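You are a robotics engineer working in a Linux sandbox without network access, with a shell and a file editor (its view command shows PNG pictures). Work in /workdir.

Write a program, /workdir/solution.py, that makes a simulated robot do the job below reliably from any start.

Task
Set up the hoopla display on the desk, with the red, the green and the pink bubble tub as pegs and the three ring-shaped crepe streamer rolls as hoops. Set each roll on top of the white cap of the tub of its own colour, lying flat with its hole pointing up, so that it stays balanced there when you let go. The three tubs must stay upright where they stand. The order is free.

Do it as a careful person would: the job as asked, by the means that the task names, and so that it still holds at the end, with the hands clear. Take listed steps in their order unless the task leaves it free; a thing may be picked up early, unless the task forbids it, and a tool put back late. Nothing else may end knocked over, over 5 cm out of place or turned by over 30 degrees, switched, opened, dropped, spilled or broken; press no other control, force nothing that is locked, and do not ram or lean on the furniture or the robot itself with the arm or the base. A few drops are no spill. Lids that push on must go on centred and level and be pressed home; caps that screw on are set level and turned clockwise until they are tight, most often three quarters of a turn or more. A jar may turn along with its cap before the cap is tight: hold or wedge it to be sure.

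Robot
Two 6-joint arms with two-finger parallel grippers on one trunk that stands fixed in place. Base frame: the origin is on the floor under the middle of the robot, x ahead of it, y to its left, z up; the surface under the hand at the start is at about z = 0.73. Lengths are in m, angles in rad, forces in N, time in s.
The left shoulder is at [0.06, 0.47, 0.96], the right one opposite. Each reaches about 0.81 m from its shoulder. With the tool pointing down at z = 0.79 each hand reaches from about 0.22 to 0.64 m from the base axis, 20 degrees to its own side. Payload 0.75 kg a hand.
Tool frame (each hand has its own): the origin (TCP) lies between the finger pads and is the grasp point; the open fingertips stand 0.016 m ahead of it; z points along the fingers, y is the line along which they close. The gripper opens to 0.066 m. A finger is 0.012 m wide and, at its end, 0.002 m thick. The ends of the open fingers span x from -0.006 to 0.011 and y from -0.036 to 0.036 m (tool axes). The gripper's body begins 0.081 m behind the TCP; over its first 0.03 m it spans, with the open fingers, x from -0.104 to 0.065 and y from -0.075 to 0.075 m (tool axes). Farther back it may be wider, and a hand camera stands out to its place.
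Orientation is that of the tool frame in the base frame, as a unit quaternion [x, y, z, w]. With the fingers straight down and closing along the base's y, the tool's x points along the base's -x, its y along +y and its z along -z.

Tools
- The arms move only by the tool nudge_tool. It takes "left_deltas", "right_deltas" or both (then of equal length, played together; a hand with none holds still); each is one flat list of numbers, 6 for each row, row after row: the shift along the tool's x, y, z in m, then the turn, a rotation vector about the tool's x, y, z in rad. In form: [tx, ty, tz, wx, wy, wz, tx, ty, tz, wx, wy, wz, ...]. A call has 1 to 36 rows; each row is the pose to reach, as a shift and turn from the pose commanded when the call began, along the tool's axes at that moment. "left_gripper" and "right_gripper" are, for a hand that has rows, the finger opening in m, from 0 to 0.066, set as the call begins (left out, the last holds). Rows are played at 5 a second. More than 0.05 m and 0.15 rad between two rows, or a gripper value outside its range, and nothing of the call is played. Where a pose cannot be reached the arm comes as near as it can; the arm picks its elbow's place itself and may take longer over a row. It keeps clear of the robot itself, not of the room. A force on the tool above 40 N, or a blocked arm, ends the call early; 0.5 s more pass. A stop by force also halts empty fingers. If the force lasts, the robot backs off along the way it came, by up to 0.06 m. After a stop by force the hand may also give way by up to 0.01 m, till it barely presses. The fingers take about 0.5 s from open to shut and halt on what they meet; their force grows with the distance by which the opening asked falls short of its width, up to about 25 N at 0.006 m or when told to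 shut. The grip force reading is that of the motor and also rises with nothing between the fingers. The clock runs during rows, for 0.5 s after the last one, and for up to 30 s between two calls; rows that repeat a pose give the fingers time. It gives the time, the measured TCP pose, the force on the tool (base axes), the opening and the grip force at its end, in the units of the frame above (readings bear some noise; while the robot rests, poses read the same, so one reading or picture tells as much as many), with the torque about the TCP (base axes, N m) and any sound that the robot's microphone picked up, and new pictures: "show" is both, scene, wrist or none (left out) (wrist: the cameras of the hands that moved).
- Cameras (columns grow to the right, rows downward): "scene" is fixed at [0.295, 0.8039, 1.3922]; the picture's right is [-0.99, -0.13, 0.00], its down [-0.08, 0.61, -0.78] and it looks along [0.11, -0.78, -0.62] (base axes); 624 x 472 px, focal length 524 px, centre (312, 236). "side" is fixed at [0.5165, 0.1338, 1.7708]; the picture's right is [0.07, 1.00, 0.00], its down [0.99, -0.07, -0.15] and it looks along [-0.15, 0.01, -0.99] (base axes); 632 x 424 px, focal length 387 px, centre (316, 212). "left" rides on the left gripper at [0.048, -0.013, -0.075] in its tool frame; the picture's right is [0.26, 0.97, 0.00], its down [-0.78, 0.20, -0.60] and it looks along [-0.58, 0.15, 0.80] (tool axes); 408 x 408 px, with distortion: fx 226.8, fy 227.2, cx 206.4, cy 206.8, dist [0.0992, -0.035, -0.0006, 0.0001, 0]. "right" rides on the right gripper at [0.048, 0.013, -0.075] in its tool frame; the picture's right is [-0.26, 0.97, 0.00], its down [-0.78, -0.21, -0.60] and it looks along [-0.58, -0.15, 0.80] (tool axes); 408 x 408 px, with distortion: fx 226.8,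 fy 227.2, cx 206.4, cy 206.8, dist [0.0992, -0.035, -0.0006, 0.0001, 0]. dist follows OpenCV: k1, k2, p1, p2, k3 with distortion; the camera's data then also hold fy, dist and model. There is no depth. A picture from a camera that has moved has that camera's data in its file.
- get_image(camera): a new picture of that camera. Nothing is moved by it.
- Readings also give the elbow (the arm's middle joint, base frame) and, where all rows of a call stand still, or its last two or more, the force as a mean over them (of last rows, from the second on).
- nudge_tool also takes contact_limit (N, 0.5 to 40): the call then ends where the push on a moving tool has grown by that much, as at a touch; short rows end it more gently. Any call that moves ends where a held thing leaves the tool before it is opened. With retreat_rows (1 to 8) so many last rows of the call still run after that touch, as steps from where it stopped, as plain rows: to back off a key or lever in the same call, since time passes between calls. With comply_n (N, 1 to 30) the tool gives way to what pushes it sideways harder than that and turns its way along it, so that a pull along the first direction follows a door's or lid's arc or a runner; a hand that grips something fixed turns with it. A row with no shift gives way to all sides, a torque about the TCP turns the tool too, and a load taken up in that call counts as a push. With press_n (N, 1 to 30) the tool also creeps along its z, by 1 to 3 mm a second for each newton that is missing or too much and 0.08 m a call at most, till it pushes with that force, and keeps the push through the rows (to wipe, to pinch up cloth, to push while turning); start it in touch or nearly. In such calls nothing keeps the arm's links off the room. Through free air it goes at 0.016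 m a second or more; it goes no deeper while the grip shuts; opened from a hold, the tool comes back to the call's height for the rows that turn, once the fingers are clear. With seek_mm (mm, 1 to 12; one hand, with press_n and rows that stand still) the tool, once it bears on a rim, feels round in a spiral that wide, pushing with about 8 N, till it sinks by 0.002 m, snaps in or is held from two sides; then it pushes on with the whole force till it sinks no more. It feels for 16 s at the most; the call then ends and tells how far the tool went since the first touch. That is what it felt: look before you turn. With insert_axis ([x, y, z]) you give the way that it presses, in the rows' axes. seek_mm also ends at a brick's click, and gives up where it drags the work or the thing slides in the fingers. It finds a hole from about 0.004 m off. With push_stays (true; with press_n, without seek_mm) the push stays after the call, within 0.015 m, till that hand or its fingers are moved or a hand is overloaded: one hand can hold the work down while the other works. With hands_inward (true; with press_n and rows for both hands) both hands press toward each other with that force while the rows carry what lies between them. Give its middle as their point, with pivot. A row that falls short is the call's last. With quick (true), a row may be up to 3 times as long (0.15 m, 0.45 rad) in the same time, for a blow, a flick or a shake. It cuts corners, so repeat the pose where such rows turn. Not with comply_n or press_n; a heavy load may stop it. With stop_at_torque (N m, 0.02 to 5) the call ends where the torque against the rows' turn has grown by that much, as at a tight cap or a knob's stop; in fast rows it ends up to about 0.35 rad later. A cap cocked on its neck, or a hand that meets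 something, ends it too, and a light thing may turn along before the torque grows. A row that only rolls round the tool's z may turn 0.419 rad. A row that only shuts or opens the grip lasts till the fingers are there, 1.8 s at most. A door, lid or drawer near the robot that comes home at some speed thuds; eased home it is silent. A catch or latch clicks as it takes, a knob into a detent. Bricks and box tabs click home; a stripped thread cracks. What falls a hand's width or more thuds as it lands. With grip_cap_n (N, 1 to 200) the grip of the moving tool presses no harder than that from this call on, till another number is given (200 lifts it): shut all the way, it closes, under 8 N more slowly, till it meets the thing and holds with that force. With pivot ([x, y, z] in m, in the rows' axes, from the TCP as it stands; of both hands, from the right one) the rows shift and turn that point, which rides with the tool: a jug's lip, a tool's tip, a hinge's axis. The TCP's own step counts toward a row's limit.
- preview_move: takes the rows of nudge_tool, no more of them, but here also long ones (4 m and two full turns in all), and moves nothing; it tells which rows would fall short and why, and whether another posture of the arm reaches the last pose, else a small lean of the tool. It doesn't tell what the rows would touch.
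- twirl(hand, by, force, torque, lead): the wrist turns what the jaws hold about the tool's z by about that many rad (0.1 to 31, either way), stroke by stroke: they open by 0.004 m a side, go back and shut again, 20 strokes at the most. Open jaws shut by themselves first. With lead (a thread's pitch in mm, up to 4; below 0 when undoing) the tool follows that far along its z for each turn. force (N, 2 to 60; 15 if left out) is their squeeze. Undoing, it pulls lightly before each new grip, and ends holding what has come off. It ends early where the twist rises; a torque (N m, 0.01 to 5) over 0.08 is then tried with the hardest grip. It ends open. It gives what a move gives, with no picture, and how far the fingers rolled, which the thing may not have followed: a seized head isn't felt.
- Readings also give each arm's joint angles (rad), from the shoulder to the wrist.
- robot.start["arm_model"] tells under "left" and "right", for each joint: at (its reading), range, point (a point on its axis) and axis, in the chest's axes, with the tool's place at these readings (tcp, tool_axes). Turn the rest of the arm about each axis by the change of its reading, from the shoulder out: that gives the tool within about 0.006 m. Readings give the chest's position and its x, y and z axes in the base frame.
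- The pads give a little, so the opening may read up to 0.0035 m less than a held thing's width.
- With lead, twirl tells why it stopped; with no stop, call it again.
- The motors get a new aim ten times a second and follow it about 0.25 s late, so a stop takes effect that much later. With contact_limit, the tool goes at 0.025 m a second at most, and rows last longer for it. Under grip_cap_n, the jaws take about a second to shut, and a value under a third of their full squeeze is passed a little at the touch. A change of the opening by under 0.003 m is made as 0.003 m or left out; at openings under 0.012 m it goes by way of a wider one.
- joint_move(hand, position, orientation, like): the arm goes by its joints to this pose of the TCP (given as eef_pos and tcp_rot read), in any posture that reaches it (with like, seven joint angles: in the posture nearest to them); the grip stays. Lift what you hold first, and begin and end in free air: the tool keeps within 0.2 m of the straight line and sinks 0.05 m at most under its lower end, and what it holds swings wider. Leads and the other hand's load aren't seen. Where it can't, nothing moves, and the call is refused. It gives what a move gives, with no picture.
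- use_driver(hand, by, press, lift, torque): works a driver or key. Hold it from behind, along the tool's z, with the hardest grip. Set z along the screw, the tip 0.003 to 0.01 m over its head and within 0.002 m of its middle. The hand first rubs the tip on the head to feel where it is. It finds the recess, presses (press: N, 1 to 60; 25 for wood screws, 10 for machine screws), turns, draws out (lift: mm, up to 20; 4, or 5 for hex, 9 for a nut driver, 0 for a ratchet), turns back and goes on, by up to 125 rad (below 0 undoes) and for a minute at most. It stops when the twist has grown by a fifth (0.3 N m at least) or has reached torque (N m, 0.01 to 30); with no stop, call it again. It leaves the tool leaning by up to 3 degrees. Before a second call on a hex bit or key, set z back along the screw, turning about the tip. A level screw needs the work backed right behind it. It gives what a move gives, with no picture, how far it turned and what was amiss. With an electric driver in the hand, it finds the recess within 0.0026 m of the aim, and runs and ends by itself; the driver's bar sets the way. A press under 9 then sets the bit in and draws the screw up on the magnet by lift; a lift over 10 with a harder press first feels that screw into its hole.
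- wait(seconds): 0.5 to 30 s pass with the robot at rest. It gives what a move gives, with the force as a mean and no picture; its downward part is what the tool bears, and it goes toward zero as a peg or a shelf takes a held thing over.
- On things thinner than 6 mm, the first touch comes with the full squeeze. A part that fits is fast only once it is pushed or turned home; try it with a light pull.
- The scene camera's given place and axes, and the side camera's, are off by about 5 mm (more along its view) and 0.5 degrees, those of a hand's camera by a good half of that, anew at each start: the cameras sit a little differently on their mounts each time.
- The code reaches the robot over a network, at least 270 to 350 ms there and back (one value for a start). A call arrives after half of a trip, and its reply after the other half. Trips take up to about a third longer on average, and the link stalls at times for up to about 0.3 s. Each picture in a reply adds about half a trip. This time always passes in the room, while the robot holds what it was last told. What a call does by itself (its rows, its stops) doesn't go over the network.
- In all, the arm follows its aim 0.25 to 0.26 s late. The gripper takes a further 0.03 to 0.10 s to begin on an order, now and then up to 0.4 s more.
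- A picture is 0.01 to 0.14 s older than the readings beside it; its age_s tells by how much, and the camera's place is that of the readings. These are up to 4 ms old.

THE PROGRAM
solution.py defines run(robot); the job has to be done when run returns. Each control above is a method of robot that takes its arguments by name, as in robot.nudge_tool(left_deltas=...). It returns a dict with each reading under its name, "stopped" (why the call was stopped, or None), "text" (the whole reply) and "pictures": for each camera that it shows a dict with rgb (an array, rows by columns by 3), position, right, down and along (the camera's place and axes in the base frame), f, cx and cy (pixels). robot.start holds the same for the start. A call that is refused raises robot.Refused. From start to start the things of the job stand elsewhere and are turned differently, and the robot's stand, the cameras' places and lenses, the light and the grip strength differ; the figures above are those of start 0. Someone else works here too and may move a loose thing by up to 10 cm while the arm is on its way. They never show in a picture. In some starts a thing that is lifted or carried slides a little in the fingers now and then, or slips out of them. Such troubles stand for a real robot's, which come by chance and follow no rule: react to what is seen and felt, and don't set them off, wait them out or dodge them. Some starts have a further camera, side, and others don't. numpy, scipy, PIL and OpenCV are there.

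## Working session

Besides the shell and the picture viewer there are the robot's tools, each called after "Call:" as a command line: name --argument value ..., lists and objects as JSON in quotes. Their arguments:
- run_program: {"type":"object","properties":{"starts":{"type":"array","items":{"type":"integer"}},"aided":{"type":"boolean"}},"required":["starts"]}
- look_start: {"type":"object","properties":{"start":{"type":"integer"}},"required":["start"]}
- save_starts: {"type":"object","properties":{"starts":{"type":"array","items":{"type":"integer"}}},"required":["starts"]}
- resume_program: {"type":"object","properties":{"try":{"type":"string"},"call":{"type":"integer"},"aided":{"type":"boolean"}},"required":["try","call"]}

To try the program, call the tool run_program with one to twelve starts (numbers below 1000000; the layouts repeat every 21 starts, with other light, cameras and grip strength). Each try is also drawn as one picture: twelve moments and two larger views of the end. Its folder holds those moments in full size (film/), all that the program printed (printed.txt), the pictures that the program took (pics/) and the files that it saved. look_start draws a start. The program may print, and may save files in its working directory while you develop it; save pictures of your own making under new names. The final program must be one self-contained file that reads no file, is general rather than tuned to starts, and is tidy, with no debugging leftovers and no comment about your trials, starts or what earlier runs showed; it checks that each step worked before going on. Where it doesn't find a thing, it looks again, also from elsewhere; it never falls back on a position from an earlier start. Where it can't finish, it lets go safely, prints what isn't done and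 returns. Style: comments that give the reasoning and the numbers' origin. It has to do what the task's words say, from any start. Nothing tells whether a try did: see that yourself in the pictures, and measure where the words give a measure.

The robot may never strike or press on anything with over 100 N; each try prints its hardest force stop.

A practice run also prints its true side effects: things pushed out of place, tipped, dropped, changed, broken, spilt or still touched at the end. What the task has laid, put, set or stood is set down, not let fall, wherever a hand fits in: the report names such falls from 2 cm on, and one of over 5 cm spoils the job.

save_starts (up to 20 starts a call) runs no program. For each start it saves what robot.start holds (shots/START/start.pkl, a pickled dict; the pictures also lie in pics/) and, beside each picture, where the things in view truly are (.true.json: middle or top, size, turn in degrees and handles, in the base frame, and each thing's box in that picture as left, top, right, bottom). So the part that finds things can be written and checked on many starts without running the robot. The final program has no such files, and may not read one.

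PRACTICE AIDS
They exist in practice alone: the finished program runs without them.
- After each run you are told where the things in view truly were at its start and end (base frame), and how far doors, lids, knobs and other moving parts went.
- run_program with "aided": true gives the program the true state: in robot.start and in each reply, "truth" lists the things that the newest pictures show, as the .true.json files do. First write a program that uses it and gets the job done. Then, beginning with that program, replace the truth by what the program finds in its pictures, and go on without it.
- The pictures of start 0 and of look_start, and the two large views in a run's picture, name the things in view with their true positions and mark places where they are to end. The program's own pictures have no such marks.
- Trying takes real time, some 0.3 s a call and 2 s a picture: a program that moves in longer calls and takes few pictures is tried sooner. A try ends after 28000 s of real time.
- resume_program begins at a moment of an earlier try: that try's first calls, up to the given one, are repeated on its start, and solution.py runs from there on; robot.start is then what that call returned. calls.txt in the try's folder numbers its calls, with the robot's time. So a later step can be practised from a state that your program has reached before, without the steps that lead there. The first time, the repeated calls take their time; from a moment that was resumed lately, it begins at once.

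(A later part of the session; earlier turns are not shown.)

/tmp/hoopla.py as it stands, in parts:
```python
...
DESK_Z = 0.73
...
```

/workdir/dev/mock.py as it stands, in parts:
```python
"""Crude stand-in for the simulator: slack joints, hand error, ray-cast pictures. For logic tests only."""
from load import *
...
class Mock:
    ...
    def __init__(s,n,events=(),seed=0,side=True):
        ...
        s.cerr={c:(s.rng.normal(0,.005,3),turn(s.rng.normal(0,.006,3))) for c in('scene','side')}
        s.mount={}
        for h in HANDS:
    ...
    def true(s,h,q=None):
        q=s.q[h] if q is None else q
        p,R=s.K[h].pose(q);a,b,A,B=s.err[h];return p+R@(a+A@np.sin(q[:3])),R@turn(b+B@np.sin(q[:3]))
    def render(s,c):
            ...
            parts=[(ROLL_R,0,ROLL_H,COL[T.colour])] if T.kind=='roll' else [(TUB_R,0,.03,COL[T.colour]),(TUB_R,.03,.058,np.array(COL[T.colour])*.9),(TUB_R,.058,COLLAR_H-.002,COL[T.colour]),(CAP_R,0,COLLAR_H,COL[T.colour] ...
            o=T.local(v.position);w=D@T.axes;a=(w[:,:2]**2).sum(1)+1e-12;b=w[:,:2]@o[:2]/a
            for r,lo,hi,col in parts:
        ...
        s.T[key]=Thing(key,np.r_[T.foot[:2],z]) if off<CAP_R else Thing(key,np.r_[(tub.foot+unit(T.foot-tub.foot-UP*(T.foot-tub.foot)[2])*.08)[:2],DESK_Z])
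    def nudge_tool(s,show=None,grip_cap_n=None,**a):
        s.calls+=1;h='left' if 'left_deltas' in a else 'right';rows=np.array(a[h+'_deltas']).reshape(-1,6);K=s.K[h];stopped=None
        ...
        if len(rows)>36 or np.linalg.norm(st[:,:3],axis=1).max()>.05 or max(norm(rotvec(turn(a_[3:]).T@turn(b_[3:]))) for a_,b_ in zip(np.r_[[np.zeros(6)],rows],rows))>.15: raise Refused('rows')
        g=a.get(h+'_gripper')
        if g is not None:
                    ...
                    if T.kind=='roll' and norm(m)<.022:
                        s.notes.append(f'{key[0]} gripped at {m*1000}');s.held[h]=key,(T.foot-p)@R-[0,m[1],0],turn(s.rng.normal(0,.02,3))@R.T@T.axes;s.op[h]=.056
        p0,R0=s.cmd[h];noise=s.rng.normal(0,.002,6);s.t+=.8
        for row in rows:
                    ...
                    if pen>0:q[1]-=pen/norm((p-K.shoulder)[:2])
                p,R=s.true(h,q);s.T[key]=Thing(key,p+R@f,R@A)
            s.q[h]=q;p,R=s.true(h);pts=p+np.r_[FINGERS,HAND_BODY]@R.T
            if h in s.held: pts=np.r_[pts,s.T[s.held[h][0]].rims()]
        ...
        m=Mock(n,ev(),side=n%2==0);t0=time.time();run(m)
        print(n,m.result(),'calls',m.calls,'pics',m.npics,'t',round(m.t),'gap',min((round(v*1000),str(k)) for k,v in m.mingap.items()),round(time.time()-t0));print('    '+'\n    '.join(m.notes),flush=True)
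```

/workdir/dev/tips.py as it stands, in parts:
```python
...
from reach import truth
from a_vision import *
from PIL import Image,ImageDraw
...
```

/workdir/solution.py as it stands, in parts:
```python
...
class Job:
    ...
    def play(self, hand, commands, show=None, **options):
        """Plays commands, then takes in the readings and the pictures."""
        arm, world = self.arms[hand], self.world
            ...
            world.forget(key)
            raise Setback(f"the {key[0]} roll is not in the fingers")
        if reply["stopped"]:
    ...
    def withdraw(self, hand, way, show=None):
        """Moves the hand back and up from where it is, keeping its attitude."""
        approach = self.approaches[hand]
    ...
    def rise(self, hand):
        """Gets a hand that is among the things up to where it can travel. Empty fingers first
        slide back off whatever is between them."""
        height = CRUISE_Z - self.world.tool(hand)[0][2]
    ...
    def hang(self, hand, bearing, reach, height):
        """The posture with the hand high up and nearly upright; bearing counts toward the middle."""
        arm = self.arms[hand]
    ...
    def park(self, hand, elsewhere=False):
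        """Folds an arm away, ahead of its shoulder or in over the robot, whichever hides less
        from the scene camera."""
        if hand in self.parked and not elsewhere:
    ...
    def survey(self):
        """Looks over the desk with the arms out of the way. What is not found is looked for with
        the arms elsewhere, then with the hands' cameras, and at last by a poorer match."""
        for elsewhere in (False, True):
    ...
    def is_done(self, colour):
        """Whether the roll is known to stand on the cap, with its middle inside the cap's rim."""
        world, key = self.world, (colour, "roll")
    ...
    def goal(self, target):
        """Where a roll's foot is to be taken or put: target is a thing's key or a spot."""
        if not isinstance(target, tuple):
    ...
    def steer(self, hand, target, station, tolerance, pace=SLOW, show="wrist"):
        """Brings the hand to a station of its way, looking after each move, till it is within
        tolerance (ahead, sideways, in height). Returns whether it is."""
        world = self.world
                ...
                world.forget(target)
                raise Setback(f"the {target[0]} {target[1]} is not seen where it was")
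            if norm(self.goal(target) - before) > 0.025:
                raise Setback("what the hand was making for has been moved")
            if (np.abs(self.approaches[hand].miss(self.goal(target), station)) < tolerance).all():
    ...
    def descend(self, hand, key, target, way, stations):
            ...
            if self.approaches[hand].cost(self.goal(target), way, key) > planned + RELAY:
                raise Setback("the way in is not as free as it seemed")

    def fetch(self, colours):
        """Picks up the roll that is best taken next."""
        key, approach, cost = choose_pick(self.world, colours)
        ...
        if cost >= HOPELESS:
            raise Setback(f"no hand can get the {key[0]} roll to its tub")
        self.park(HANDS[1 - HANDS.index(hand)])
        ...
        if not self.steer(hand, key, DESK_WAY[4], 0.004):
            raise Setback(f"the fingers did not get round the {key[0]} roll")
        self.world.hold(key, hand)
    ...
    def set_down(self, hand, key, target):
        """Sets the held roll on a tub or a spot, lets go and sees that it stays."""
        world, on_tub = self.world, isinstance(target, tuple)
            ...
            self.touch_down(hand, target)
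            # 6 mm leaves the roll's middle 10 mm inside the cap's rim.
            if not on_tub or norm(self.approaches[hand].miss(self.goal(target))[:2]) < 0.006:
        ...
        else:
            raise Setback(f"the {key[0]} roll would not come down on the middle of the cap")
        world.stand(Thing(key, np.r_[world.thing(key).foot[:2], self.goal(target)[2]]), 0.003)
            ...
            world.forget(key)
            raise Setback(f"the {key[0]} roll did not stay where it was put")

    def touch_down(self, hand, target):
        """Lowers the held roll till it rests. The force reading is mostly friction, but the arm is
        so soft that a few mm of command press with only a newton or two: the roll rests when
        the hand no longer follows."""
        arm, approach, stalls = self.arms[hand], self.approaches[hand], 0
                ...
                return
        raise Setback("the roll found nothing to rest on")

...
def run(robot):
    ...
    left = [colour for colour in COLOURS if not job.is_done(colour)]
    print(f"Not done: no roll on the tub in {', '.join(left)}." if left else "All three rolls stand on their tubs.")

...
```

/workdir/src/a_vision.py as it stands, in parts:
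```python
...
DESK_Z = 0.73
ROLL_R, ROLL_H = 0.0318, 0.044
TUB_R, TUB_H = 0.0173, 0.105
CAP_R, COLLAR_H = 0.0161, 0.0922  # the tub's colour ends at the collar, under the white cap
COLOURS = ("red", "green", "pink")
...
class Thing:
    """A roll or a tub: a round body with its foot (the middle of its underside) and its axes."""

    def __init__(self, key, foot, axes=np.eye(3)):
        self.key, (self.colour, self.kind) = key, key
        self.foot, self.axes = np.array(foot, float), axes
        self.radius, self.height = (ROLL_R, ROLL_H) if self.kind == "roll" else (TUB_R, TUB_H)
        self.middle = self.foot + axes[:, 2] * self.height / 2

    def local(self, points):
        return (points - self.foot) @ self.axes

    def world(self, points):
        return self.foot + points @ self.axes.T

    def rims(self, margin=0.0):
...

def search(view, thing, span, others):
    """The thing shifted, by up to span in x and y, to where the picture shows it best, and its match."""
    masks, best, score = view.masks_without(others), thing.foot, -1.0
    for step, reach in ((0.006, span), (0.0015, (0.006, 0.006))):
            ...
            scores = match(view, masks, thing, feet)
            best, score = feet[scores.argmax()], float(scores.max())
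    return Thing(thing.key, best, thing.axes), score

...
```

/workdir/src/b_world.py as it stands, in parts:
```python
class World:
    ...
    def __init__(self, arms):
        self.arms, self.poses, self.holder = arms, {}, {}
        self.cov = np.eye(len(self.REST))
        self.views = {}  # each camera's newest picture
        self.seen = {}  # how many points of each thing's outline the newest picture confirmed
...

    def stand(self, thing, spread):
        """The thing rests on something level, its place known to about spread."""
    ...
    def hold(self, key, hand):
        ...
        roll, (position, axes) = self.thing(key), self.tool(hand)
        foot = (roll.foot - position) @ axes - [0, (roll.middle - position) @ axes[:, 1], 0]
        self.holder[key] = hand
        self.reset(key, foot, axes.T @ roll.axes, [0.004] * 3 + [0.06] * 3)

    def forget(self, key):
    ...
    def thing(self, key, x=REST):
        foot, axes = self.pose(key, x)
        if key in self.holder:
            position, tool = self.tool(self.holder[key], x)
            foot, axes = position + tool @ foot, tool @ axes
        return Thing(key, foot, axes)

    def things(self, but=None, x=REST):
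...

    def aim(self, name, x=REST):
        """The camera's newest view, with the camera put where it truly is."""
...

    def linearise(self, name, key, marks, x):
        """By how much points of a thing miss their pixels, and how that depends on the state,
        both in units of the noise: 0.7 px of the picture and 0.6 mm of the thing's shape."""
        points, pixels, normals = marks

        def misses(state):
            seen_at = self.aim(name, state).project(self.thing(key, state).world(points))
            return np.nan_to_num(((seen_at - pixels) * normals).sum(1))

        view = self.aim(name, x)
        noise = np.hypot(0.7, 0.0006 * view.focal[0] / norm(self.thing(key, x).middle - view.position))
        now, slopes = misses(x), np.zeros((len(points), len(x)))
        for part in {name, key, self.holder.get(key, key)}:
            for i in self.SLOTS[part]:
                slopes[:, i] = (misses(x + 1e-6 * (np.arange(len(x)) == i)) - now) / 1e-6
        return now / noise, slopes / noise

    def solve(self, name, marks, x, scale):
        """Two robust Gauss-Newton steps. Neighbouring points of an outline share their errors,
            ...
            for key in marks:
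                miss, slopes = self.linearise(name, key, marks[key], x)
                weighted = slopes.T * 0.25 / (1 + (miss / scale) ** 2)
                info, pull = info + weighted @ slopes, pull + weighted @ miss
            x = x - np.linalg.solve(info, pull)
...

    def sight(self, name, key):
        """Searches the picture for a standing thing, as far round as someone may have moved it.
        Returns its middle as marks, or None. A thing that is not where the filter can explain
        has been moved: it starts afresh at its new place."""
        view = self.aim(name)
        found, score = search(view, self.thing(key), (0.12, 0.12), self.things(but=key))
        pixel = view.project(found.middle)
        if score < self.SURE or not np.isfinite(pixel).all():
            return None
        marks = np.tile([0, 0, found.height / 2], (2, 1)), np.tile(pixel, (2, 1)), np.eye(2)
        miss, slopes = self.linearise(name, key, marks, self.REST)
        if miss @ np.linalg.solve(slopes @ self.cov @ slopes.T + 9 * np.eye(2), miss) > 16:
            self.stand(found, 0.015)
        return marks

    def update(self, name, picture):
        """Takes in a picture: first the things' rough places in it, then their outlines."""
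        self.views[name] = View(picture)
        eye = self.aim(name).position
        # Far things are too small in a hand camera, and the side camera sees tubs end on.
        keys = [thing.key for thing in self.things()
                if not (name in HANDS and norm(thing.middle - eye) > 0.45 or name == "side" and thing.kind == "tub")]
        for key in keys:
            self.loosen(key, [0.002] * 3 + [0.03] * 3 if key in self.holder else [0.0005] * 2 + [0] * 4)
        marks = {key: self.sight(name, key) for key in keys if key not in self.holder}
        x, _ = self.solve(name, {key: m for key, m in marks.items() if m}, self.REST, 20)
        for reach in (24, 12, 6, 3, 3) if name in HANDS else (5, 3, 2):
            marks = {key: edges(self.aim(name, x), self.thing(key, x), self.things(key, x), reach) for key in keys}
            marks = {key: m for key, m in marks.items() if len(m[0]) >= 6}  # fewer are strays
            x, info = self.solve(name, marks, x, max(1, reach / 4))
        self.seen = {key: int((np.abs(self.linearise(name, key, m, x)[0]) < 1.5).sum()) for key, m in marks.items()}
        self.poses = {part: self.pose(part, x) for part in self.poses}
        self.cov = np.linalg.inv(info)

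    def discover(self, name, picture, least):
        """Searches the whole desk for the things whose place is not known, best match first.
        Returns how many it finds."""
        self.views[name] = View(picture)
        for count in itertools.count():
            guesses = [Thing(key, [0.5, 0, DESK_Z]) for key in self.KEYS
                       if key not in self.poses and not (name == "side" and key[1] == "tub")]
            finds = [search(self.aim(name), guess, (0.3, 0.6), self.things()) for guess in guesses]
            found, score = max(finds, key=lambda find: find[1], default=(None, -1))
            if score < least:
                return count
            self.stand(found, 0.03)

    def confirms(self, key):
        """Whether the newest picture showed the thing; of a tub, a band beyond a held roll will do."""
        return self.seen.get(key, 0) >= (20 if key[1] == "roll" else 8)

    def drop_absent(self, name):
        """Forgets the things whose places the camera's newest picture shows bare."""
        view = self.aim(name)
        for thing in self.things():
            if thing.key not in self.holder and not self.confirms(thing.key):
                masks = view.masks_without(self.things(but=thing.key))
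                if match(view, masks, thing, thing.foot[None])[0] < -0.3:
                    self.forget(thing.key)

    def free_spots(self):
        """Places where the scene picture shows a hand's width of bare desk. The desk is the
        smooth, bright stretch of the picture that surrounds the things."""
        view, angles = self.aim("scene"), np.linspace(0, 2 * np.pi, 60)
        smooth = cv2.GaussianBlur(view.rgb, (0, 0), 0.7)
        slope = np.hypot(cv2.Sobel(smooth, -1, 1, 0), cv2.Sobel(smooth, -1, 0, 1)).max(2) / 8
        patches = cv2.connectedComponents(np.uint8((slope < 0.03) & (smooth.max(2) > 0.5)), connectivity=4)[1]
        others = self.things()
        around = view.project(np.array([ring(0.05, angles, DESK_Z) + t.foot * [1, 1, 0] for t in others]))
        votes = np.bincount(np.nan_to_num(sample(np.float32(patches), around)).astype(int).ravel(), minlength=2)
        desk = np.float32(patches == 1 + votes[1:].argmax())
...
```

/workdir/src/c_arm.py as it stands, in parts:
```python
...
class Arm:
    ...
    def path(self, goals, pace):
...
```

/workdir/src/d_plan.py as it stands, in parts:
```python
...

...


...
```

```bash
cd /workdir && python - <<'EOF'
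import re
def sub(path, old, new):
    s=open(path).read(); assert s.count(old)==1,(path,old,s.count(old)); open(path,'w').write(s.replace(old,new))
A,B,C,D,E=['src/'+n+'.py' for n in('a_vision','b_world','c_arm','d_plan','e_job')]
sub(A,'''ROLL_R, ROLL_H = 0.0318, 0.044
''','''ROLL_R, ROLL_H = 0.0318, 0.044
SQUASH = 0.91  # what is left of a gripped roll's width between the fingers
''')
sub(A,'''    """A roll or a tub: a round body with its foot (the middle of its underside) and its axes."""

    def __init__(self, key, foot, axes=np.eye(3)):
        self.key, (self.colour, self.kind) = key, key
        self.foot, self.axes = np.array(foot, float), axes
''','''    """A roll or a tub: a round body with its foot (the middle of its underside) and its axes.
    A gripped roll is squashed along its y."""

    def __init__(self, key, foot, axes=np.eye(3), squash=1.0):
        self.key, (self.colour, self.kind) = key, key
        self.foot, self.axes, self.scale = np.array(foot, float), axes, np.array([1, squash, 1])
''')
sub(A,'''        return (points - self.foot) @ self.axes

    def world(self, points):
        return self.foot + points @ self.axes.T
''','''        return (points - self.foot) @ self.axes / self.scale

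    def world(self, points):
        return self.foot + (points * self.scale) @ self.axes.T
''')
sub(A,'''def search(view, thing, span, others):
    """The thing shifted, by up to span in x and y, to where the picture shows it best, and its match."""
''','''def search(view, thing, span, others, handicap=lambda feet: 0):
    """The thing shifted, by up to span in x and y, to where the picture shows it best, and its
    match. Places that are unlikely may be given a handicap."""
''')
sub(A,'''            best, score = feet[scores.argmax()], float(scores.max())
''','''            winner = (scores - handicap(feet)).argmax()
            best, score = feet[winner], float(scores[winner])
''')
# ---- world
sub(B,'''        self.arms, self.poses, self.holder = arms, {}, {}
''','''        self.arms, self.poses, self.holder = arms, {}, {}
        self.handled = set()  # the rolls that have been picked up, and so may be on a cap
''')
sub(B,'''    def stand(self, thing, spread):''','''    def drift(self, hand, travel):
        """A hand's error changes with the posture. And the arm's first joint, which no weight
        holds to one side, has a degree or so of play that its reading does not show."""
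        arm, slot = self.arms[hand], self.SLOTS[hand]
        self.loosen(hand, [0.0008 + 0.012 * travel] * 3 + [0.004 + 0.06 * travel] * 3)
        play = 0.01 * np.r_[np.cross(UP, arm.position - arm.shoulder) @ arm.axes, UP @ arm.axes]
        self.cov[np.ix_(slot, slot)] += np.outer(play, play)

    def stand(self, thing, spread):''')
sub(B,'''        foot = (roll.foot - position) @ axes - [0, (roll.middle - position) @ axes[:, 1], 0]
        self.holder[key] = hand
        self.reset(key, foot, axes.T @ roll.axes, [0.004] * 3 + [0.06] * 3)
''','''        up, across = unit(UP @ axes * [1, 0, 1]), np.array([0.0, 1.0, 0.0])
        self.holder[key] = hand
        self.handled.add(key)
        self.reset(key, (roll.foot - position) @ axes * [1, 0, 1],
                   np.column_stack([np.cross(across, up), across, up]), [0.004] * 3 + [0.04] * 3)
''')
sub(B,'''        if key in self.holder:
            position, tool = self.tool(self.holder[key], x)
            foot, axes = position + tool @ foot, tool @ axes
        return Thing(key, foot, axes)
''','''        if key not in self.holder:
            return Thing(key, foot, axes)
        position, tool = self.tool(self.holder[key], x)
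        return Thing(key, position + tool @ foot, tool @ axes, SQUASH)
''')
sub(B,'''    def aim(self, name, x=REST):''','''    def cap(self, colour):
        return self.thing((colour, "tub")).foot + UP * TUB_H

    def aim(self, name, x=REST):''')
s=open(B).read()
i,j=s.index('    def linearise('),s.index('    def solve(')
s=s[:i]+'''    def linearise(self, name, key, marks, x):
        """By how many pixels points of a thing miss their marks, how that depends on the state,
        and the noise: 0.7 px of the picture and 0.6 mm of the thing's shape."""
        points, pixels, normals = marks

        def misses(state):
            seen_at = self.aim(name, state).project(self.thing(key, state).world(points))
            return np.nan_to_num(((seen_at - pixels) * normals).sum(1))

        now, slopes = misses(x), np.zeros((len(points), len(x)))
        for part in {name, key, self.holder.get(key, key)}:
            for i in self.SLOTS[part]:
                slopes[:, i] = (misses(x + 1e-6 * (np.arange(len(x)) == i)) - now) / 1e-6
        view = self.aim(name, x)
        return now, slopes, np.hypot(0.7, 0.0006 * view.focal[0] / norm(self.thing(key, x).middle - view.position))

'''+s[j:]
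i,j=s.index('    def sight('),s.index('    def update(')
s=s[:i]+'''    def sight(self, name, key):
        """Searches the picture for a standing thing, on the desk as far round as someone may have
        moved it. Returns its middle as marks, or None. A thing that shows much better where the
        filter cannot explain it (beyond 4 sigma) has been moved, and starts afresh there."""
        view, thing = self.aim(name), self.thing(key)
        expected, span = view.project(thing.middle), 0.12 if thing.foot[2] < DESK_Z + TUB_H / 2 else 0.02
        if not np.isfinite(expected).all():
            return None

        def marks(pixel):
            return np.tile([0, 0, thing.height / 2], (2, 1)), np.tile(pixel, (2, 1)), np.eye(2)

        _, slopes, noise = self.linearise(name, key, marks(expected), self.REST)
        weights = np.linalg.inv(slopes @ self.cov @ slopes.T + (3 * noise) ** 2 * np.eye(2))

        def surprise(feet):
            shifts = view.project(feet + thing.middle - thing.foot) - expected
            return np.fmin((shifts @ weights * shifts).sum(-1) / 16, 1)

        found, score = search(view, thing, (span, span), self.things(but=key), lambda feet: 0.4 * surprise(feet))
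        pixel = view.project(found.middle)
        if score < self.SURE or not np.isfinite(pixel).all():
            return None
        if surprise(found.foot) == 1:
            self.stand(found, 0.015)
        return marks(pixel)

'''+s[j:]
open(B,'w').write(s)
sub(B,'''                miss, slopes = self.linearise(name, key, marks[key], x)
                weighted = slopes.T * 0.25 / (1 + (miss / scale) ** 2)
''','''                miss, slopes, noise = self.linearise(name, key, marks[key], x)
                weighted = slopes.T * 0.25 / (noise ** 2 + (miss / scale) ** 2)
''')
sub(B,'''        self.seen = {key: int((np.abs(self.linearise(name, key, m, x)[0]) < 1.5).sum()) for key, m in marks.items()}
        self.poses = {part: self.pose(part, x) for part in self.poses}
        self.cov = np.linalg.inv(info)
''','''        fits = {key: self.linearise(name, key, m, x) for key, m in marks.items()}
        self.seen = {key: int((np.abs(miss) < 1.5 * noise).sum()) for key, (miss, _, noise) in fits.items()}
        self.poses = {part: self.pose(part, x) for part in self.poses}
        self.cov = np.linalg.inv(info)
''')
s=open(B).read()
i=s.index('    def discover(')
s=s[:i]+'''    def discover(self, name, picture, least):
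        """Searches the whole desk for the things whose place is not known, best match first.
        Returns how many it finds."""
        self.views[name] = View(picture)
        for count in itertools.count():
            keys = [key for key in self.missing() if not (name == "side" and key[1] == "tub")]
            guesses = [(Thing(key, [0.5, 0, DESK_Z]), (0.3, 0.6)) for key in keys]
            guesses += [(Thing(key, self.cap(key[0])), (0.006, 0.006)) for key in keys
                        if key in self.handled and (key[0], "tub") in self.poses]
            finds = [search(self.aim(name), guess, span, self.things()) for guess, span in guesses]
            found, score = max(finds, key=lambda find: find[1], default=(None, -1))
            if score < least:
                return count
            self.stand(found, 0.03)

    def missing(self):
        return [key for key in self.KEYS if key not in self.poses]

    def evidence(self, name, key):
        """How well the camera's newest picture shows a standing thing at its place: 1 if enough of
        its outline was found (of a tub, a band beyond a held roll will do), else its match."""
        if self.seen.get(key, 0) >= (20 if key[1] == "roll" else 8):
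            return 1.0
        view, thing = self.aim(name), self.thing(key)
        return float(match(view, view.masks_without(self.things(but=key)), thing, thing.foot[None])[0])

    def drop_absent(self, name):
        """Forgets the things whose places the camera's newest picture shows bare."""
        for thing in self.things():
            if thing.key not in self.holder and not (name == "side" and thing.kind == "tub"):
                if self.evidence(name, thing.key) < -0.3:
                    self.forget(thing.key)

'''+s[s.index('    def free_spots('):]
open(B,'w').write(s)
sub(B,'''        others = self.things()
        around = view.project(np.array([ring(0.05, angles, DESK_Z) + t.foot * [1, 1, 0] for t in others]))
''','''        around = view.project(np.array([ring(0.05, angles, DESK_Z) + t.foot * [1, 1, 0] for t in self.things()]))
''')
sub(B,'''        bare = np.nan_to_num(sample(desk, view.project(discs))).mean(1) > 0.98
        return [spot for spot in spots[bare] if all(norm((t.foot - spot)[:2]) > 0.09 for t in others)]
''','''        return list(spots[np.nan_to_num(sample(desk, view.project(discs))).mean(1) > 0.98])
''')
# ---- arm
sub(C,'''            length = max(norm(self.pose(goal)[0] - self.pose(q)[0]), 0.4 * np.abs(goal - q).max())
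            t = np.linspace(0, 1, int(length / pace) + 3)[:, None]
''','''            # The fastest eighth of the leg sets its pace; 1 rad counts as 0.4 m, much as in a row's limits.
            positions, axes = self.pose(np.linspace(q, goal, 9))
            length = 8 * max(max(norm(positions[i + 1] - positions[i]), 0.4 * norm(rotvec(axes[i].T @ axes[i + 1])))
                             for i in range(8))
            t = np.linspace(0, 1, int(length / pace) + 3)[:, None]
''')
sub(C,'''        (origin, frame), self.command = self.pose(self.command), commands[-1]
''','''        origin, frame = self.pose(self.command)
''')
# ---- plan
s=open(D).read()
s=s.replace('''def cap(world, colour):
    return world.thing((colour, "tub")).foot + UP * TUB_H


''','').replace('cap(world, colour)','world.cap(colour)').replace('cap(world, key[0])','world.cap(key[0])')
s=s.replace('''    spots = np.array(spots)[:, None]
''','''    spots = np.array(spots)[:, None]
''')
open(D,'w').write(s)
EOF
cat > src/e_job.py <<'EOF'
# ---------------------------------------------------------------- the job

OPEN = 0.066
GRIP_N = 15  # ample for a roll of paper, and squashes it less than the full 25 N
BRISK, SLOW = 0.025, 0.008  # m a row, in the open and among the things
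TRIES = 12  # attempts to take or to set down one roll, before it is given up


class Job:
    def __init__(self, robot):
        self.robot = robot
        self.arms = {hand: Arm(robot.start, hand) for hand in HANDS}
        self.world = World(self.arms)
        self.fixed = [name for name in ("scene", "side") if name in robot.start["pictures"]]
        self.parked = {}  # the bearing of each arm that is out of the way
        self.approaches = {}  # how each hand last came down among the things
        self.spots = []  # bare places on the desk
        self.origin = None  # the place that the held roll was taken from, and the hand's swing there
        self.tries = dict.fromkeys(COLOURS, 0)
        for name in self.fixed:
            self.take_in(name, robot.start["pictures"][name])
        for hand in HANDS:
            self.world.update(hand, robot.start["pictures"][hand])

    # ---- single calls

    def play(self, hand, commands, show=None, **options):
        """Plays commands, then takes in the readings and the pictures."""
        arm, world = self.arms[hand], self.world
        self.parked.pop(hand, None)
        position, axes = arm.position, arm.axes
        for first in range(0, len(commands), 36):
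            batch = commands[first:first + 36]
            if show and first + 36 >= len(commands):
                options["show"] = show
            reply = self.robot.nudge_tool(**{hand + "_deltas": arm.rows(batch)}, **options)
            arm.read(reply)
            arm.command = batch[-1]
            if reply["stopped"]:
                arm.halt(batch)
                break
        world.drift(hand, norm(arm.position - position) + 0.2 * norm(rotvec(axes.T @ arm.axes)))
        key = self.held(hand)
        if key and not 0.045 < arm.opening < OPEN - 0.002:
            world.forget(key)
            raise Setback(f"the {key[0]} roll is not in the fingers")
        if reply["stopped"]:
            raise Setback(reply["stopped"])
        for name in ("scene", hand):
            if name in reply["pictures"]:
                world.update(name, reply["pictures"][name])
        if key and hand in reply["pictures"]:
            self.approaches[hand] = Approach.holding(world, key, self.approaches[hand].swing)

    def move(self, hand, goals, pace, show=None):
        self.play(hand, self.arms[hand].path(goals, pace), show)

    def grip(self, hand, opening):
        self.play(hand, [self.arms[hand].command] * 6, **{hand + "_gripper": opening, "grip_cap_n": GRIP_N})

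    def withdraw(self, hand, way, show=None):
        """Moves the hand back and up from where it is, keeping its attitude."""
        approach = self.approaches[hand]
        self.move(hand, approach.postures(approach.foot(), way), 1.5 * SLOW, show)

    def rise(self, hand):
        """Gets a hand that is among the things up to where it can travel. Empty fingers first
        open and slide back off whatever is between them."""
        if not self.held(hand) and self.arms[hand].opening < OPEN - 0.002:
            self.grip(hand, OPEN)
        height = CRUISE_Z - self.world.tool(hand)[0][2]
        if height > 0.025 and hand in self.approaches:
            self.withdraw(hand, [(0, height)] if self.held(hand) else [(0.025, 0.012), (0.04, height)])

    def held(self, hand):
        return next((key for key, holder in self.world.holder.items() if holder == hand), None)

    def hang(self, hand, bearing, reach, height):
        """The posture with the hand high up and nearly upright; bearing counts toward the middle."""
        arm = self.arms[hand]
        bearing = -np.sign(arm.shoulder[1]) * bearing
        place = np.r_[arm.shoulder[:2] + reach * np.array([np.cos(bearing), np.sin(bearing)]), height]
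        return arm.posture(place, np.zeros(3), unit(np.array([-0.2, 0, -1])), UP, 0.0)

    def park(self, hand, elsewhere=False):
        """Folds an arm away, ahead of its shoulder or in over the robot, whichever hides less
        from the scene camera."""
        if hand in self.parked and not elsewhere:
            return
        arm, eye = self.arms[hand], self.world.aim("scene").position
        desk = np.array([[x, y, DESK_Z] for x in (0.3, 0.45, 0.6) for y in np.linspace(-0.4, 0.4, 9)])
        sights = unit(desk - eye)

        def hides(bearing):
            elbow, wrist, tcp, _ = arm.links(self.hang(hand, bearing, 0.28, 1.08))
            body = np.concatenate([np.linspace(elbow, wrist, 6), np.linspace(wrist, tcp, 4)]) - eye
            return (np.linalg.norm(np.cross(body[:, None], sights), axis=2).min(0) < 0.07).sum()

        bearing = min((b for b in (0.0, 1.2) if b != self.parked.get(hand)), key=hides)
        self.rise(hand)
        self.move(hand, [self.hang(hand, bearing, 0.28, 1.08)], BRISK)
        self.parked[hand] = bearing

    # ---- looking round

    def take_in(self, name, picture, least=World.SURE):
        world = self.world
        world.update(name, picture)
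        if name in self.fixed:
            world.drop_absent(name)
        if world.discover(name, picture, least):
            world.update(name, picture)
        if name == "scene" and len(world.things()) > 2:
            self.spots = world.free_spots()

    def look(self, name, least=World.SURE):
        self.take_in(name, self.robot.get_image(camera=name)["pictures"][name], least)

    def survey(self):
        """Looks over the desk with the arms out of the way. What is not found is looked for with
        the arms elsewhere, then with the hands' cameras, and at last by a poorer match."""
        for elsewhere in (False, True):
            for hand in HANDS:
                self.park(hand, elsewhere)
            for name in self.fixed:
                self.look(name)
            if not self.world.missing():
                return
        for hand in HANDS:
            for bearing in (0.3, 0.7, 1.0):
                if self.world.missing():
                    self.move(hand, [self.hang(hand, bearing, 0.36, 1.02)], BRISK)
                    self.look(hand)
            self.park(hand)
        if self.world.missing():
            self.look("scene", least=0.35)

    def is_known(self, colour):
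        return (colour, "roll") in self.world.poses and (colour, "tub") in self.world.poses

    def is_done(self, colour):
        """Whether the roll is known to stand on the cap, with its middle inside the cap's rim."""
        world, key = self.world, (colour, "roll")
        return self.is_known(colour) and key not in world.holder and norm(world.thing(key).foot - world.cap(colour)) < CAP_R

    # ---- handling

    def goal(self, target):
        """Where a roll's foot is to be taken or put: target is a thing's key or a spot."""
        if not isinstance(target, tuple):
            return target
        return self.world.cap(target[0]) if target[1] == "tub" else self.world.thing(target).foot

    def steer(self, hand, target, station, tolerance, pace=SLOW, show="wrist"):
        """Brings the hand to a station of its way, looking after each move, till it is within
        tolerance (ahead, sideways, in height). Returns whether it is."""
        world = self.world
        for _ in range(4):
            before = self.goal(target)
            self.move(hand, self.approaches[hand].postures(before, [station]), pace, show)
            # From the highest stations the target may be just outside the hand camera's picture.
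            if isinstance(target, tuple) and station[1] < 0.07 and world.evidence(hand, target) < World.SURE:
                world.forget(target)
                raise Setback(f"the {target[0]} {target[1]} is not seen where it was")
            if norm(self.goal(target) - before) > 0.025:
                raise Setback("what the hand was making for has been moved")
            if (np.abs(self.approaches[hand].miss(self.goal(target), station)) < tolerance).all():
                return True
        return False

    def descend(self, hand, key, target, way, stations):
        """Takes the hand over to the first of these stations and down the others, making sure at
        each that its way is still about as free as it was planned."""
        planned = self.approaches[hand].cost(self.goal(target), way, key)
        for i, station in enumerate(stations):
            self.steer(hand, target, station, 0.03 / (i + 1), 1.5 * SLOW if i else BRISK, "both" if i < 2 else "wrist")
            if self.approaches[hand].cost(self.goal(target), way, key) > planned + RELAY:
                raise Setback("the way in is not as free as it seemed")

    def fetch(self, colours):
        """Picks up the roll that is best taken next."""
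        key, approach, cost = choose_pick(self.world, colours)
        hand = approach.hand
        self.tries[key[0]] += 1
        if cost >= HOPELESS:
            self.tries[key[0]] += TRIES // 2
            self.survey()
            raise Setback(f"no hand can get the {key[0]} roll to its tub")
        self.park(HANDS[1 - HANDS.index(hand)])
        self.rise(hand)
        self.approaches[hand] = approach
        self.descend(hand, key, key, DESK_WAY, DESK_WAY[:3])
        # Fingertips a few mm off the line glance off the roll's round side and centre it.
        self.steer(hand, key, DESK_WAY[3], (0.006, 0.002, 0.006))
        if not self.steer(hand, key, DESK_WAY[4], 0.004):
            raise Setback(f"the fingers did not get round the {key[0]} roll")
        self.origin = self.goal(key), approach.swing
        self.world.hold(key, hand)
        self.grip(hand, 0.0)
        self.withdraw(hand, [(0, CRUISE_Z - approach.foot()[2] - GRIP_H)], "wrist")

    def deliver(self, key):
        """Takes the held roll to its tub. If this grip will not do for that, it goes to a free
        spot to be taken again, and failing that back to where it came from."""
        world, colour, hand = self.world, key[0], self.world.holder[key]
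        self.tries[colour] += 1
        self.rise(hand)
        cost, (target, swing) = HOPELESS, self.origin
        if self.is_known(colour) and self.tries[colour] <= TRIES:
            costs = Approach.holding(world, key, SWINGS).cost(world.cap(colour), CAP_WAY, key)
            if costs.min() < cost:
                cost, target, swing = costs.min(), (colour, "tub"), SWINGS[costs.argmin()]
        spots = [spot for spot in self.spots if all(norm((t.foot - spot)[:2]) > 0.09 for t in world.things(but=key))]
        if cost > RELAY and spots:
            spot, detour = choose_spot(world, key, spots)
            if detour + RELAY < cost:
                target, swing = spot, 0.0
        self.approaches[hand] = Approach.holding(world, key, swing)
        self.set_down(hand, key, target)

    def set_down(self, hand, key, target):
        """Sets the held roll on a tub or a spot, lets go and sees that it stays."""
        world, on_tub = self.world, isinstance(target, tuple)
        if on_tub:
            self.descend(hand, key, target, CAP_WAY, CAP_WAY[:2])
        else:  # straight down, since only the spot itself is known to be free
            self.descend(hand, key, target, DESK_WAY, [(0, DESK_WAY[0][1]), (0, 0.05)])
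        for _ in range(3):
            self.steer(hand, target, CAP_WAY[2], (0.003, 0.003, 0.006) if on_tub else 0.008)
            self.touch_down(hand, target)
            # 6 mm leaves the roll's middle 10 mm inside the cap's rim.
            if not on_tub or norm(self.approaches[hand].miss(self.goal(target))[:2]) < 0.006:
                break
            self.withdraw(hand, [(0, 0.025)], "wrist")
        else:
            raise Setback(f"the {key[0]} roll would not come down on the middle of the cap")
        world.stand(Thing(key, np.r_[world.thing(key).foot[:2], self.goal(target)[2]]), 0.003)
        self.grip(hand, OPEN)
        # Backward the fingers are soon wide of the roll; upward they would pass its whole side.
        self.withdraw(hand, [(0.03, 0.012), (0.055, 0.06)], "both")
        if world.evidence(hand, key) < World.SURE or on_tub and not self.is_done(key[0]):
            world.forget(key)
            raise Setback(f"the {key[0]} roll did not stay where it was put")

    def touch_down(self, hand, target):
        """Lowers the held roll till it rests. The force reading is mostly friction, but the arm is
        so soft that a few mm of command press with only a newton or two: the roll rests when
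        the hand no longer follows."""
        arm, approach, stalls = self.arms[hand], self.approaches[hand], 0
        self.move(hand, approach.postures(self.goal(target), [(0, 0)]), SLOW / 2)
        for _ in range(8):
            height, gap = arm.position[2], approach.miss(self.goal(target))[2]
            self.move(hand, approach.postures(approach.foot(), [(0, -0.003)]), SLOW / 2)
            stalls = stalls + 1 if height - arm.position[2] < 0.0012 else 0
            if stalls >= (1 if gap < 0.002 else 2):  # friction alone can swallow one step
                self.play(hand, [arm.command], "wrist")
                return
        raise Setback("the roll found nothing to rest on")

    def step(self):
        """Takes the job one step on, from whatever state it is in. Returns False when a last
        look, with the hands out of the way, shows nothing more that can be done."""
        def ready():
            return [c for c in COLOURS if self.is_known(c) and not self.is_done(c) and self.tries[c] < TRIES]

        if self.world.holder:
            key, = self.world.holder
            if not self.is_known(key[0]):
                self.survey()
            self.deliver(key)
            return True
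        if self.world.missing() or not ready():
            self.survey()
        if not ready():
            return False
        self.fetch(ready())
        return True


def run(robot):
    job = Job(robot)
    for _ in range(len(COLOURS) * TRIES + 10):  # the spare steps are for putting a roll back and the last look
        try:
            if not job.step():
                break
        except (Setback, robot.Refused) as setback:
            print(f"Planning anew: {setback}.")
    left = [colour for colour in COLOURS if not job.is_done(colour)]
    print(f"Not done: no roll on the tub in {', '.join(left)}." if left else "All three rolls stand on their tubs.")
EOF
cd dev && (python mock.py - 0 1 2 3 4 5 > /tmp/m1.txt 2>&1 & python mock.py roll 6 7 8 9 10 11 > /tmp/m2.txt 2>&1; wait); cat /tmp/m1.txt /tmp/m2.txt
```

```text
All three rolls stand on their tubs.
0 [6.6, 8.7, 8.6] calls 73 pics 72 t 200 gap (16, "('green', 'roll')") 35
    red gripped at [-1.1  0.8  5.9]
    red let go -3.7 mm over tub, off 6.6, tilt 6.8
    green gripped at [ 3.6 -0.8  5.7]
    green let go -3.5 mm over tub, off 8.7, tilt 6.6
    pink gripped at [ 4.4 -0.3  7.1]
    pink let go -4.1 mm over desk, off 0.0, tilt 7.5
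    pink gripped at [7.1 2.3 7.6]
    pink let go -4.7 mm over tub, off 8.6, tilt 8.7
All three rolls stand on their tubs.
1 [6.3, 7.2, 5.8] calls 51 pics 52 t 136 gap (15, "('green', 'roll')") 24
    green gripped at [2.8 2.8 5.2]
    green let go -4.2 mm over tub, off 7.2, tilt 7.6
    red gripped at [4.  3.1 7.3]
    red let go -3.7 mm over tub, off 6.3, tilt 6.9
    pink gripped at [ 3.7 -1.5  6.5]
    pink let go -4.7 mm over tub, off 5.8, tilt 8.4
All three rolls stand on their tubs.
2 [6.8, 4.0, 6.7] calls 53 pics 55 t 146 gap (17, "('pink', 'roll')") 24
    pink gripped at [4.9 1.1 5.6]
    pink let go -4.7 mm over tub, off 6.7, tilt 8.6
    red gripped at [ 1.6 -0.5  6.7]
    red let go -3.9 mm over tub, off 6.8, tilt 7.1
    green gripped at [8.2 0.8 5.7]
    green let go -2.0 mm over tub, off 4.0, tilt 3.7
All three rolls stand on their tubs.
3 [6.5, 9.7, 9.1] calls 55 pics 52 t 155 gap (14, "('green', 'tub')") 24
    pink gripped at [ 2.  -1.8  5.9]
    pink let go -4.0 mm over tub, off 9.1, tilt 7.6
    green gripped at [5.3 0.1 6. ]
    green let go -4.5 mm over tub, off 9.7, tilt 8.3
    red gripped at [5.7 0.7 5.4]
    red let go -4.6 mm over tub, off 6.5, tilt 8.3
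All three rolls stand on their tubs.
4 [10.0, 8.6, 6.7] calls 56 pics 56 t 150 gap (15, "('pink', 'roll')") 25
    green gripped at [3.7 0.3 5.3]
    green let go -4.3 mm over tub, off 8.6, tilt 7.8
    pink gripped at [4.6 1.8 6.1]
    pink let go -4.6 mm over tub, off 6.7, tilt 8.4
    red gripped at [ 0.6 -1.2  7.1]
    red let go -4.8 mm over tub, off 10.0, tilt 9.0
All three rolls stand on their tubs.
5 [9.0, 8.7, 8.3] calls 54 pics 54 t 150 gap (15, "('pink', 'roll')") 22
    green gripped at [ 0.8 -0.2  7.3]
    green let go -4.0 mm over tub, off 8.7, tilt 7.3
    red gripped at [ 5.7 -0.9  4.7]
    red let go -3.6 mm over tub, off 9.0, tilt 6.6
    pink gripped at [ 5.7 -0.1  6. ]
    pink let go -3.7 mm over tub, off 8.3, tilt 6.7
Planning anew: what the hand was making for has been moved.
All three rolls stand on their tubs.
6 [7.7, 6.6, 7.1] calls 75 pics 74 t 210 gap (4, "('green', 'roll')") 38
    shoved ('green', 'roll')
    green gripped at [6.3 1.1 6.9]
    green let go -4.6 mm over tub, off 6.6, tilt 8.4
    pink gripped at [ 4.4 -0.8  5.9]
    pink let go -4.3 mm over tub, off 7.1, tilt 7.8
    red gripped at [ 6.2 -2.1  7. ]
    red let go -4.2 mm over desk, off 0.0, tilt 8.0
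    red gripped at [ 2.6 -1.8  5.6]
    red let go -4.0 mm over tub, off 7.7, tilt 7.3
Planning anew: the red roll is not seen where it was.
All three rolls stand on their tubs.
7 [7.4, 3.5, 7.1] calls 60 pics 59 t 181 gap (15, "('red', 'roll')") 27
    shoved ('red', 'roll')
    red gripped at [3.4 1.1 6.3]
    red let go -3.3 mm over tub, off 7.4, tilt 6.2
    green gripped at [9.3 0.3 5.9]
    green let go -1.4 mm over tub, off 3.5, tilt 2.6
    pink gripped at [4.8 1.8 9.1]
    pink let go -4.4 mm over tub, off 7.1, tilt 8.0
Planning anew: what the hand was making for has been moved.
All three rolls stand on their tubs.
8 [6.3, 6.7, 7.0] calls 58 pics 61 t 156 gap (15, "('green', 'tub')") 32
    shoved ('green', 'roll')
    green gripped at [3.7 1.  4.8]
    green let go -4.6 mm over tub, off 6.7, tilt 8.5
    red gripped at [ 4.9 -1.   6. ]
    red let go -3.9 mm over tub, off 6.3, tilt 7.4
    pink gripped at [6.1 0.1 7.5]
    pink let go -5.6 mm over tub, off 7.0, tilt 10.1
Planning anew: what the hand was making for has been moved.
Planning anew: the green tub is not seen where it was.
Planning anew: the green tub is not seen where it was.
Planning anew: the green tub is not seen where it was.
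Planning anew: the green tub is not seen where it was.
Planning anew: the green tub is not seen where it was.
Planning anew: the green tub is not seen where it was.
Planning anew: the green tub is not seen where it was.
Planning anew: the green tub is not seen where it was.
Planning anew: the green tub is not seen where it was.
Planning anew: the green tub is not seen where it was.
Planning anew: the green tub is not seen where it was.
Not done: no roll on the tub in green.
9 [7.8, 249.6, 6.1] calls 102 pics 115 t 342 gap (14, "('pink', 'roll')") 61
    shoved ('red', 'roll')
    red gripped at [ 2.9 -0.3  5.2]
    red let go -3.9 mm over tub, off 7.8, tilt 7.1
    green gripped at [8.  2.4 6.9]
    green let go -2.8 mm over desk, off 0.0, tilt 5.1
    pink gripped at [ 4.2 -0.3  5.6]
    pink let go -3.7 mm over tub, off 6.1, tilt 6.7
Planning anew: what the hand was making for has been moved.
All three rolls stand on their tubs.
10 [6.2, 6.1, 6.1] calls 57 pics 61 t 165 gap (16, "('pink', 'roll')") 14
    shoved ('pink', 'roll')
    red gripped at [ 1.1 -0.4  3.8]
    red let go -2.8 mm over tub, off 6.2, tilt 5.1
    green gripped at [6.5 1.7 8.5]
    green let go -4.8 mm over tub, off 6.1, tilt 8.7
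    pink gripped at [4.  0.1 5.3]
    pink let go -4.2 mm over tub, off 6.1, tilt 7.6
Planning anew: what the hand was making for has been moved.
Not done: no roll on the tub in green.
11 [6.8, 431.2, 7.3] calls 138 pics 138 t 379 gap (15, "('pink', 'roll')") 32
    shoved ('pink', 'roll')
    pink gripped at [4.7 0.9 6. ]
    pink let go -4.1 mm over tub, off 7.3, tilt 7.6
    green gripped at [0.6 0.8 5.3]
    green let go -3.1 mm over desk, off 0.0, tilt 5.9
    red gripped at [ 2.7 -0.7  6.6]
    red let go -1.9 mm over tub, off 6.8, tilt 3.4
    green gripped at [ 0.4 -0.3  3.6]
    green let go -3.8 mm over desk, off 0.0, tilt 7.0
    green gripped at [4.1 0.1 4.7]
    green let go -3.6 mm over desk, off 0.0, tilt 6.7
    green gripped at [3.1 0.1 5.4]
    green let go -3.8 mm over desk, off 0.0, tilt 7.0
    green gripped at [ 6.1 -0.1  6.4]
    green let go -3.7 mm over desk, off 0.0, tilt 6.7
    green gripped at [1.1 0.9 5. ]
    green let go -3.6 mm over desk, off 0.0, tilt 6.7
```

```bash
cd /workdir/dev && python - <<'EOF'
s=open('mock.py').read()
s=s.replace("s.T[key]=Thing(key,p+R@f,R@A)\n","s.T[key]=Thing(key,p+R@f,R@A,SQUASH)\n")
s=s.replace("o=T.local(v.position);w=D@T.axes;","o=T.local(v.position);w=D@T.axes/T.scale;")
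s=s.replace("turn(s.rng.normal(0,.02,3))@R.T@T.axes;","turn(s.rng.normal(0,.01,3))@(lambda u:np.column_stack([np.cross([0,1,0],u),[0,1,0],u]))(unit(UP@R*[1,0,1]));")
s=s.replace("p,R=s.K[h].pose(q);a,b,A,B","p,R=s.K[h].pose(q+[s.flop[h],0,0,0,0,0]);a,b,A,B")
s=s.replace("s.mount={}","s.mount={};s.flop={h:0 for h in HANDS}")
s=s.replace("        p0,R0=s.cmd[h];","        if np.abs(rows[:,:3]).max()>.02 and s.rng.random()<.3: s.flop[h]=s.rng.uniform(-.008,.008)\n        p0,R0=s.cmd[h];")
s=s.replace("print('    '+'\\n    '.join(m.notes),flush=True)","print('    '+'; '.join(n for n in m.notes if 'gripped' not in n),flush=True)")
open('mock.py','w').write(s)
EOF
(python mock.py - 0 3 4 6 11 > /tmp/m1.txt 2>&1 & python mock.py roll 6 7 9 11 > /tmp/m2.txt 2>&1; wait); cat /tmp/m1.txt /tmp/m2.txt
```

```text
All three rolls stand on their tubs.
0 [1.7, 1.3, 2.6] calls 69 pics 70 t 193 gap (18, "('green', 'tub')") 32
    red let go -0.4 mm over tub, off 1.7, tilt 0.7; green let go -0.2 mm over tub, off 1.3, tilt 0.5; pink let go -0.3 mm over desk, off 0.0, tilt 0.6; pink let go -0.4 mm over tub, off 2.6, tilt 0.7
All three rolls stand on their tubs.
3 [3.7, 1.2, 4.6] calls 54 pics 52 t 151 gap (15, "('green', 'tub')") 24
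    pink let go -0.4 mm over tub, off 4.6, tilt 0.7; green let go -0.4 mm over tub, off 1.2, tilt 0.7; red let go -0.2 mm over tub, off 3.7, tilt 0.5
All three rolls stand on their tubs.
4 [2.5, 2.3, 1.2] calls 53 pics 56 t 144 gap (16, "('green', 'tub')") 23
    green let go -0.5 mm over tub, off 2.3, tilt 0.9; pink let go -0.4 mm over tub, off 1.2, tilt 0.8; red let go -0.3 mm over tub, off 2.5, tilt 0.6
All three rolls stand on their tubs.
6 [0.9, 1.3, 4.5] calls 73 pics 74 t 203 gap (6, "('green', 'roll')") 40
    green let go -0.2 mm over tub, off 1.3, tilt 0.4; pink let go 0.4 mm over tub, off 4.5, tilt 0.8; red let go -0.3 mm over desk, off 0.0, tilt 0.6; red let go -0.3 mm over tub, off 0.9, tilt 0.5
Not done: no roll on the tub in green.
11 [2.6, 460.8, 0.5] calls 137 pics 138 t 373 gap (12, 'plate') 58
    pink let go -0.3 mm over tub, off 0.5, tilt 0.7; green let go -0.3 mm over desk, off 0.0, tilt 0.6; red let go -0.1 mm over tub, off 2.6, tilt 0.2; green let go -0.5 mm over desk, off 0.0, tilt 1.0; green let go -0.4 mm over desk, off 0.0, tilt 0.7; green let go -0.4 mm over desk, off 0.0, tilt 0.7; green let go -0.3 mm over desk, off 0.0, tilt 0.5; green let go -0.3 mm over desk, off 0.0, tilt 0.7
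Planning anew: what the hand was making for has been moved.
All three rolls stand on their tubs.
6 [2.7, 1.3, 2.2] calls 74 pics 78 t 208 gap (3, "('green', 'roll')") 40
    shoved ('green', 'roll'); green let go -0.4 mm over tub, off 1.3, tilt 0.6; pink let go -0.3 mm over tub, off 2.2, tilt 0.5; red let go -0.5 mm over desk, off 0.0, tilt 0.9; red let go -0.5 mm over tub, off 2.7, tilt 0.8
Planning anew: what the hand was making for has been moved.
All three rolls stand on their tubs.
7 [2.0, 2.8, 2.3] calls 55 pics 57 t 159 gap (17, "('pink', 'tub')") 29
    shoved ('red', 'roll'); red let go -0.2 mm over tub, off 2.0, tilt 0.6; green let go -0.4 mm over tub, off 2.8, tilt 0.7; pink let go -0.3 mm over tub, off 2.3, tilt 0.6
Planning anew: what the hand was making for has been moved.
All three rolls stand on their tubs.
9 [2.0, 1.9, 2.9] calls 57 pics 60 t 152 gap (15, "('pink', 'tub')") 29
    shoved ('red', 'roll'); red let go -0.4 mm over tub, off 2.0, tilt 0.8; green let go -0.2 mm over tub, off 1.9, tilt 0.3; pink let go -0.2 mm over tub, off 2.9, tilt 0.4
Planning anew: what the hand was making for has been moved.
Not done: no roll on the tub in green.
11 [3.6, 462.0, 3.6] calls 142 pics 141 t 393 gap (12, 'plate') 76
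    shoved ('pink', 'roll'); pink let go -0.2 mm over tub, off 3.6, tilt 0.3; green let go -0.5 mm over desk, off 0.0, tilt 0.8; red let go -0.1 mm over tub, off 3.6, tilt 0.3; green let go -0.3 mm over desk, off 0.0, tilt 0.6; green let go -0.4 mm over desk, off 0.0, tilt 0.8; green let go -0.4 mm over desk, off 0.0, tilt 0.8; green let go -0.4 mm over desk, off 0.0, tilt 0.8; green let go -0.3 mm over desk, off 0.0, tilt 0.7
```

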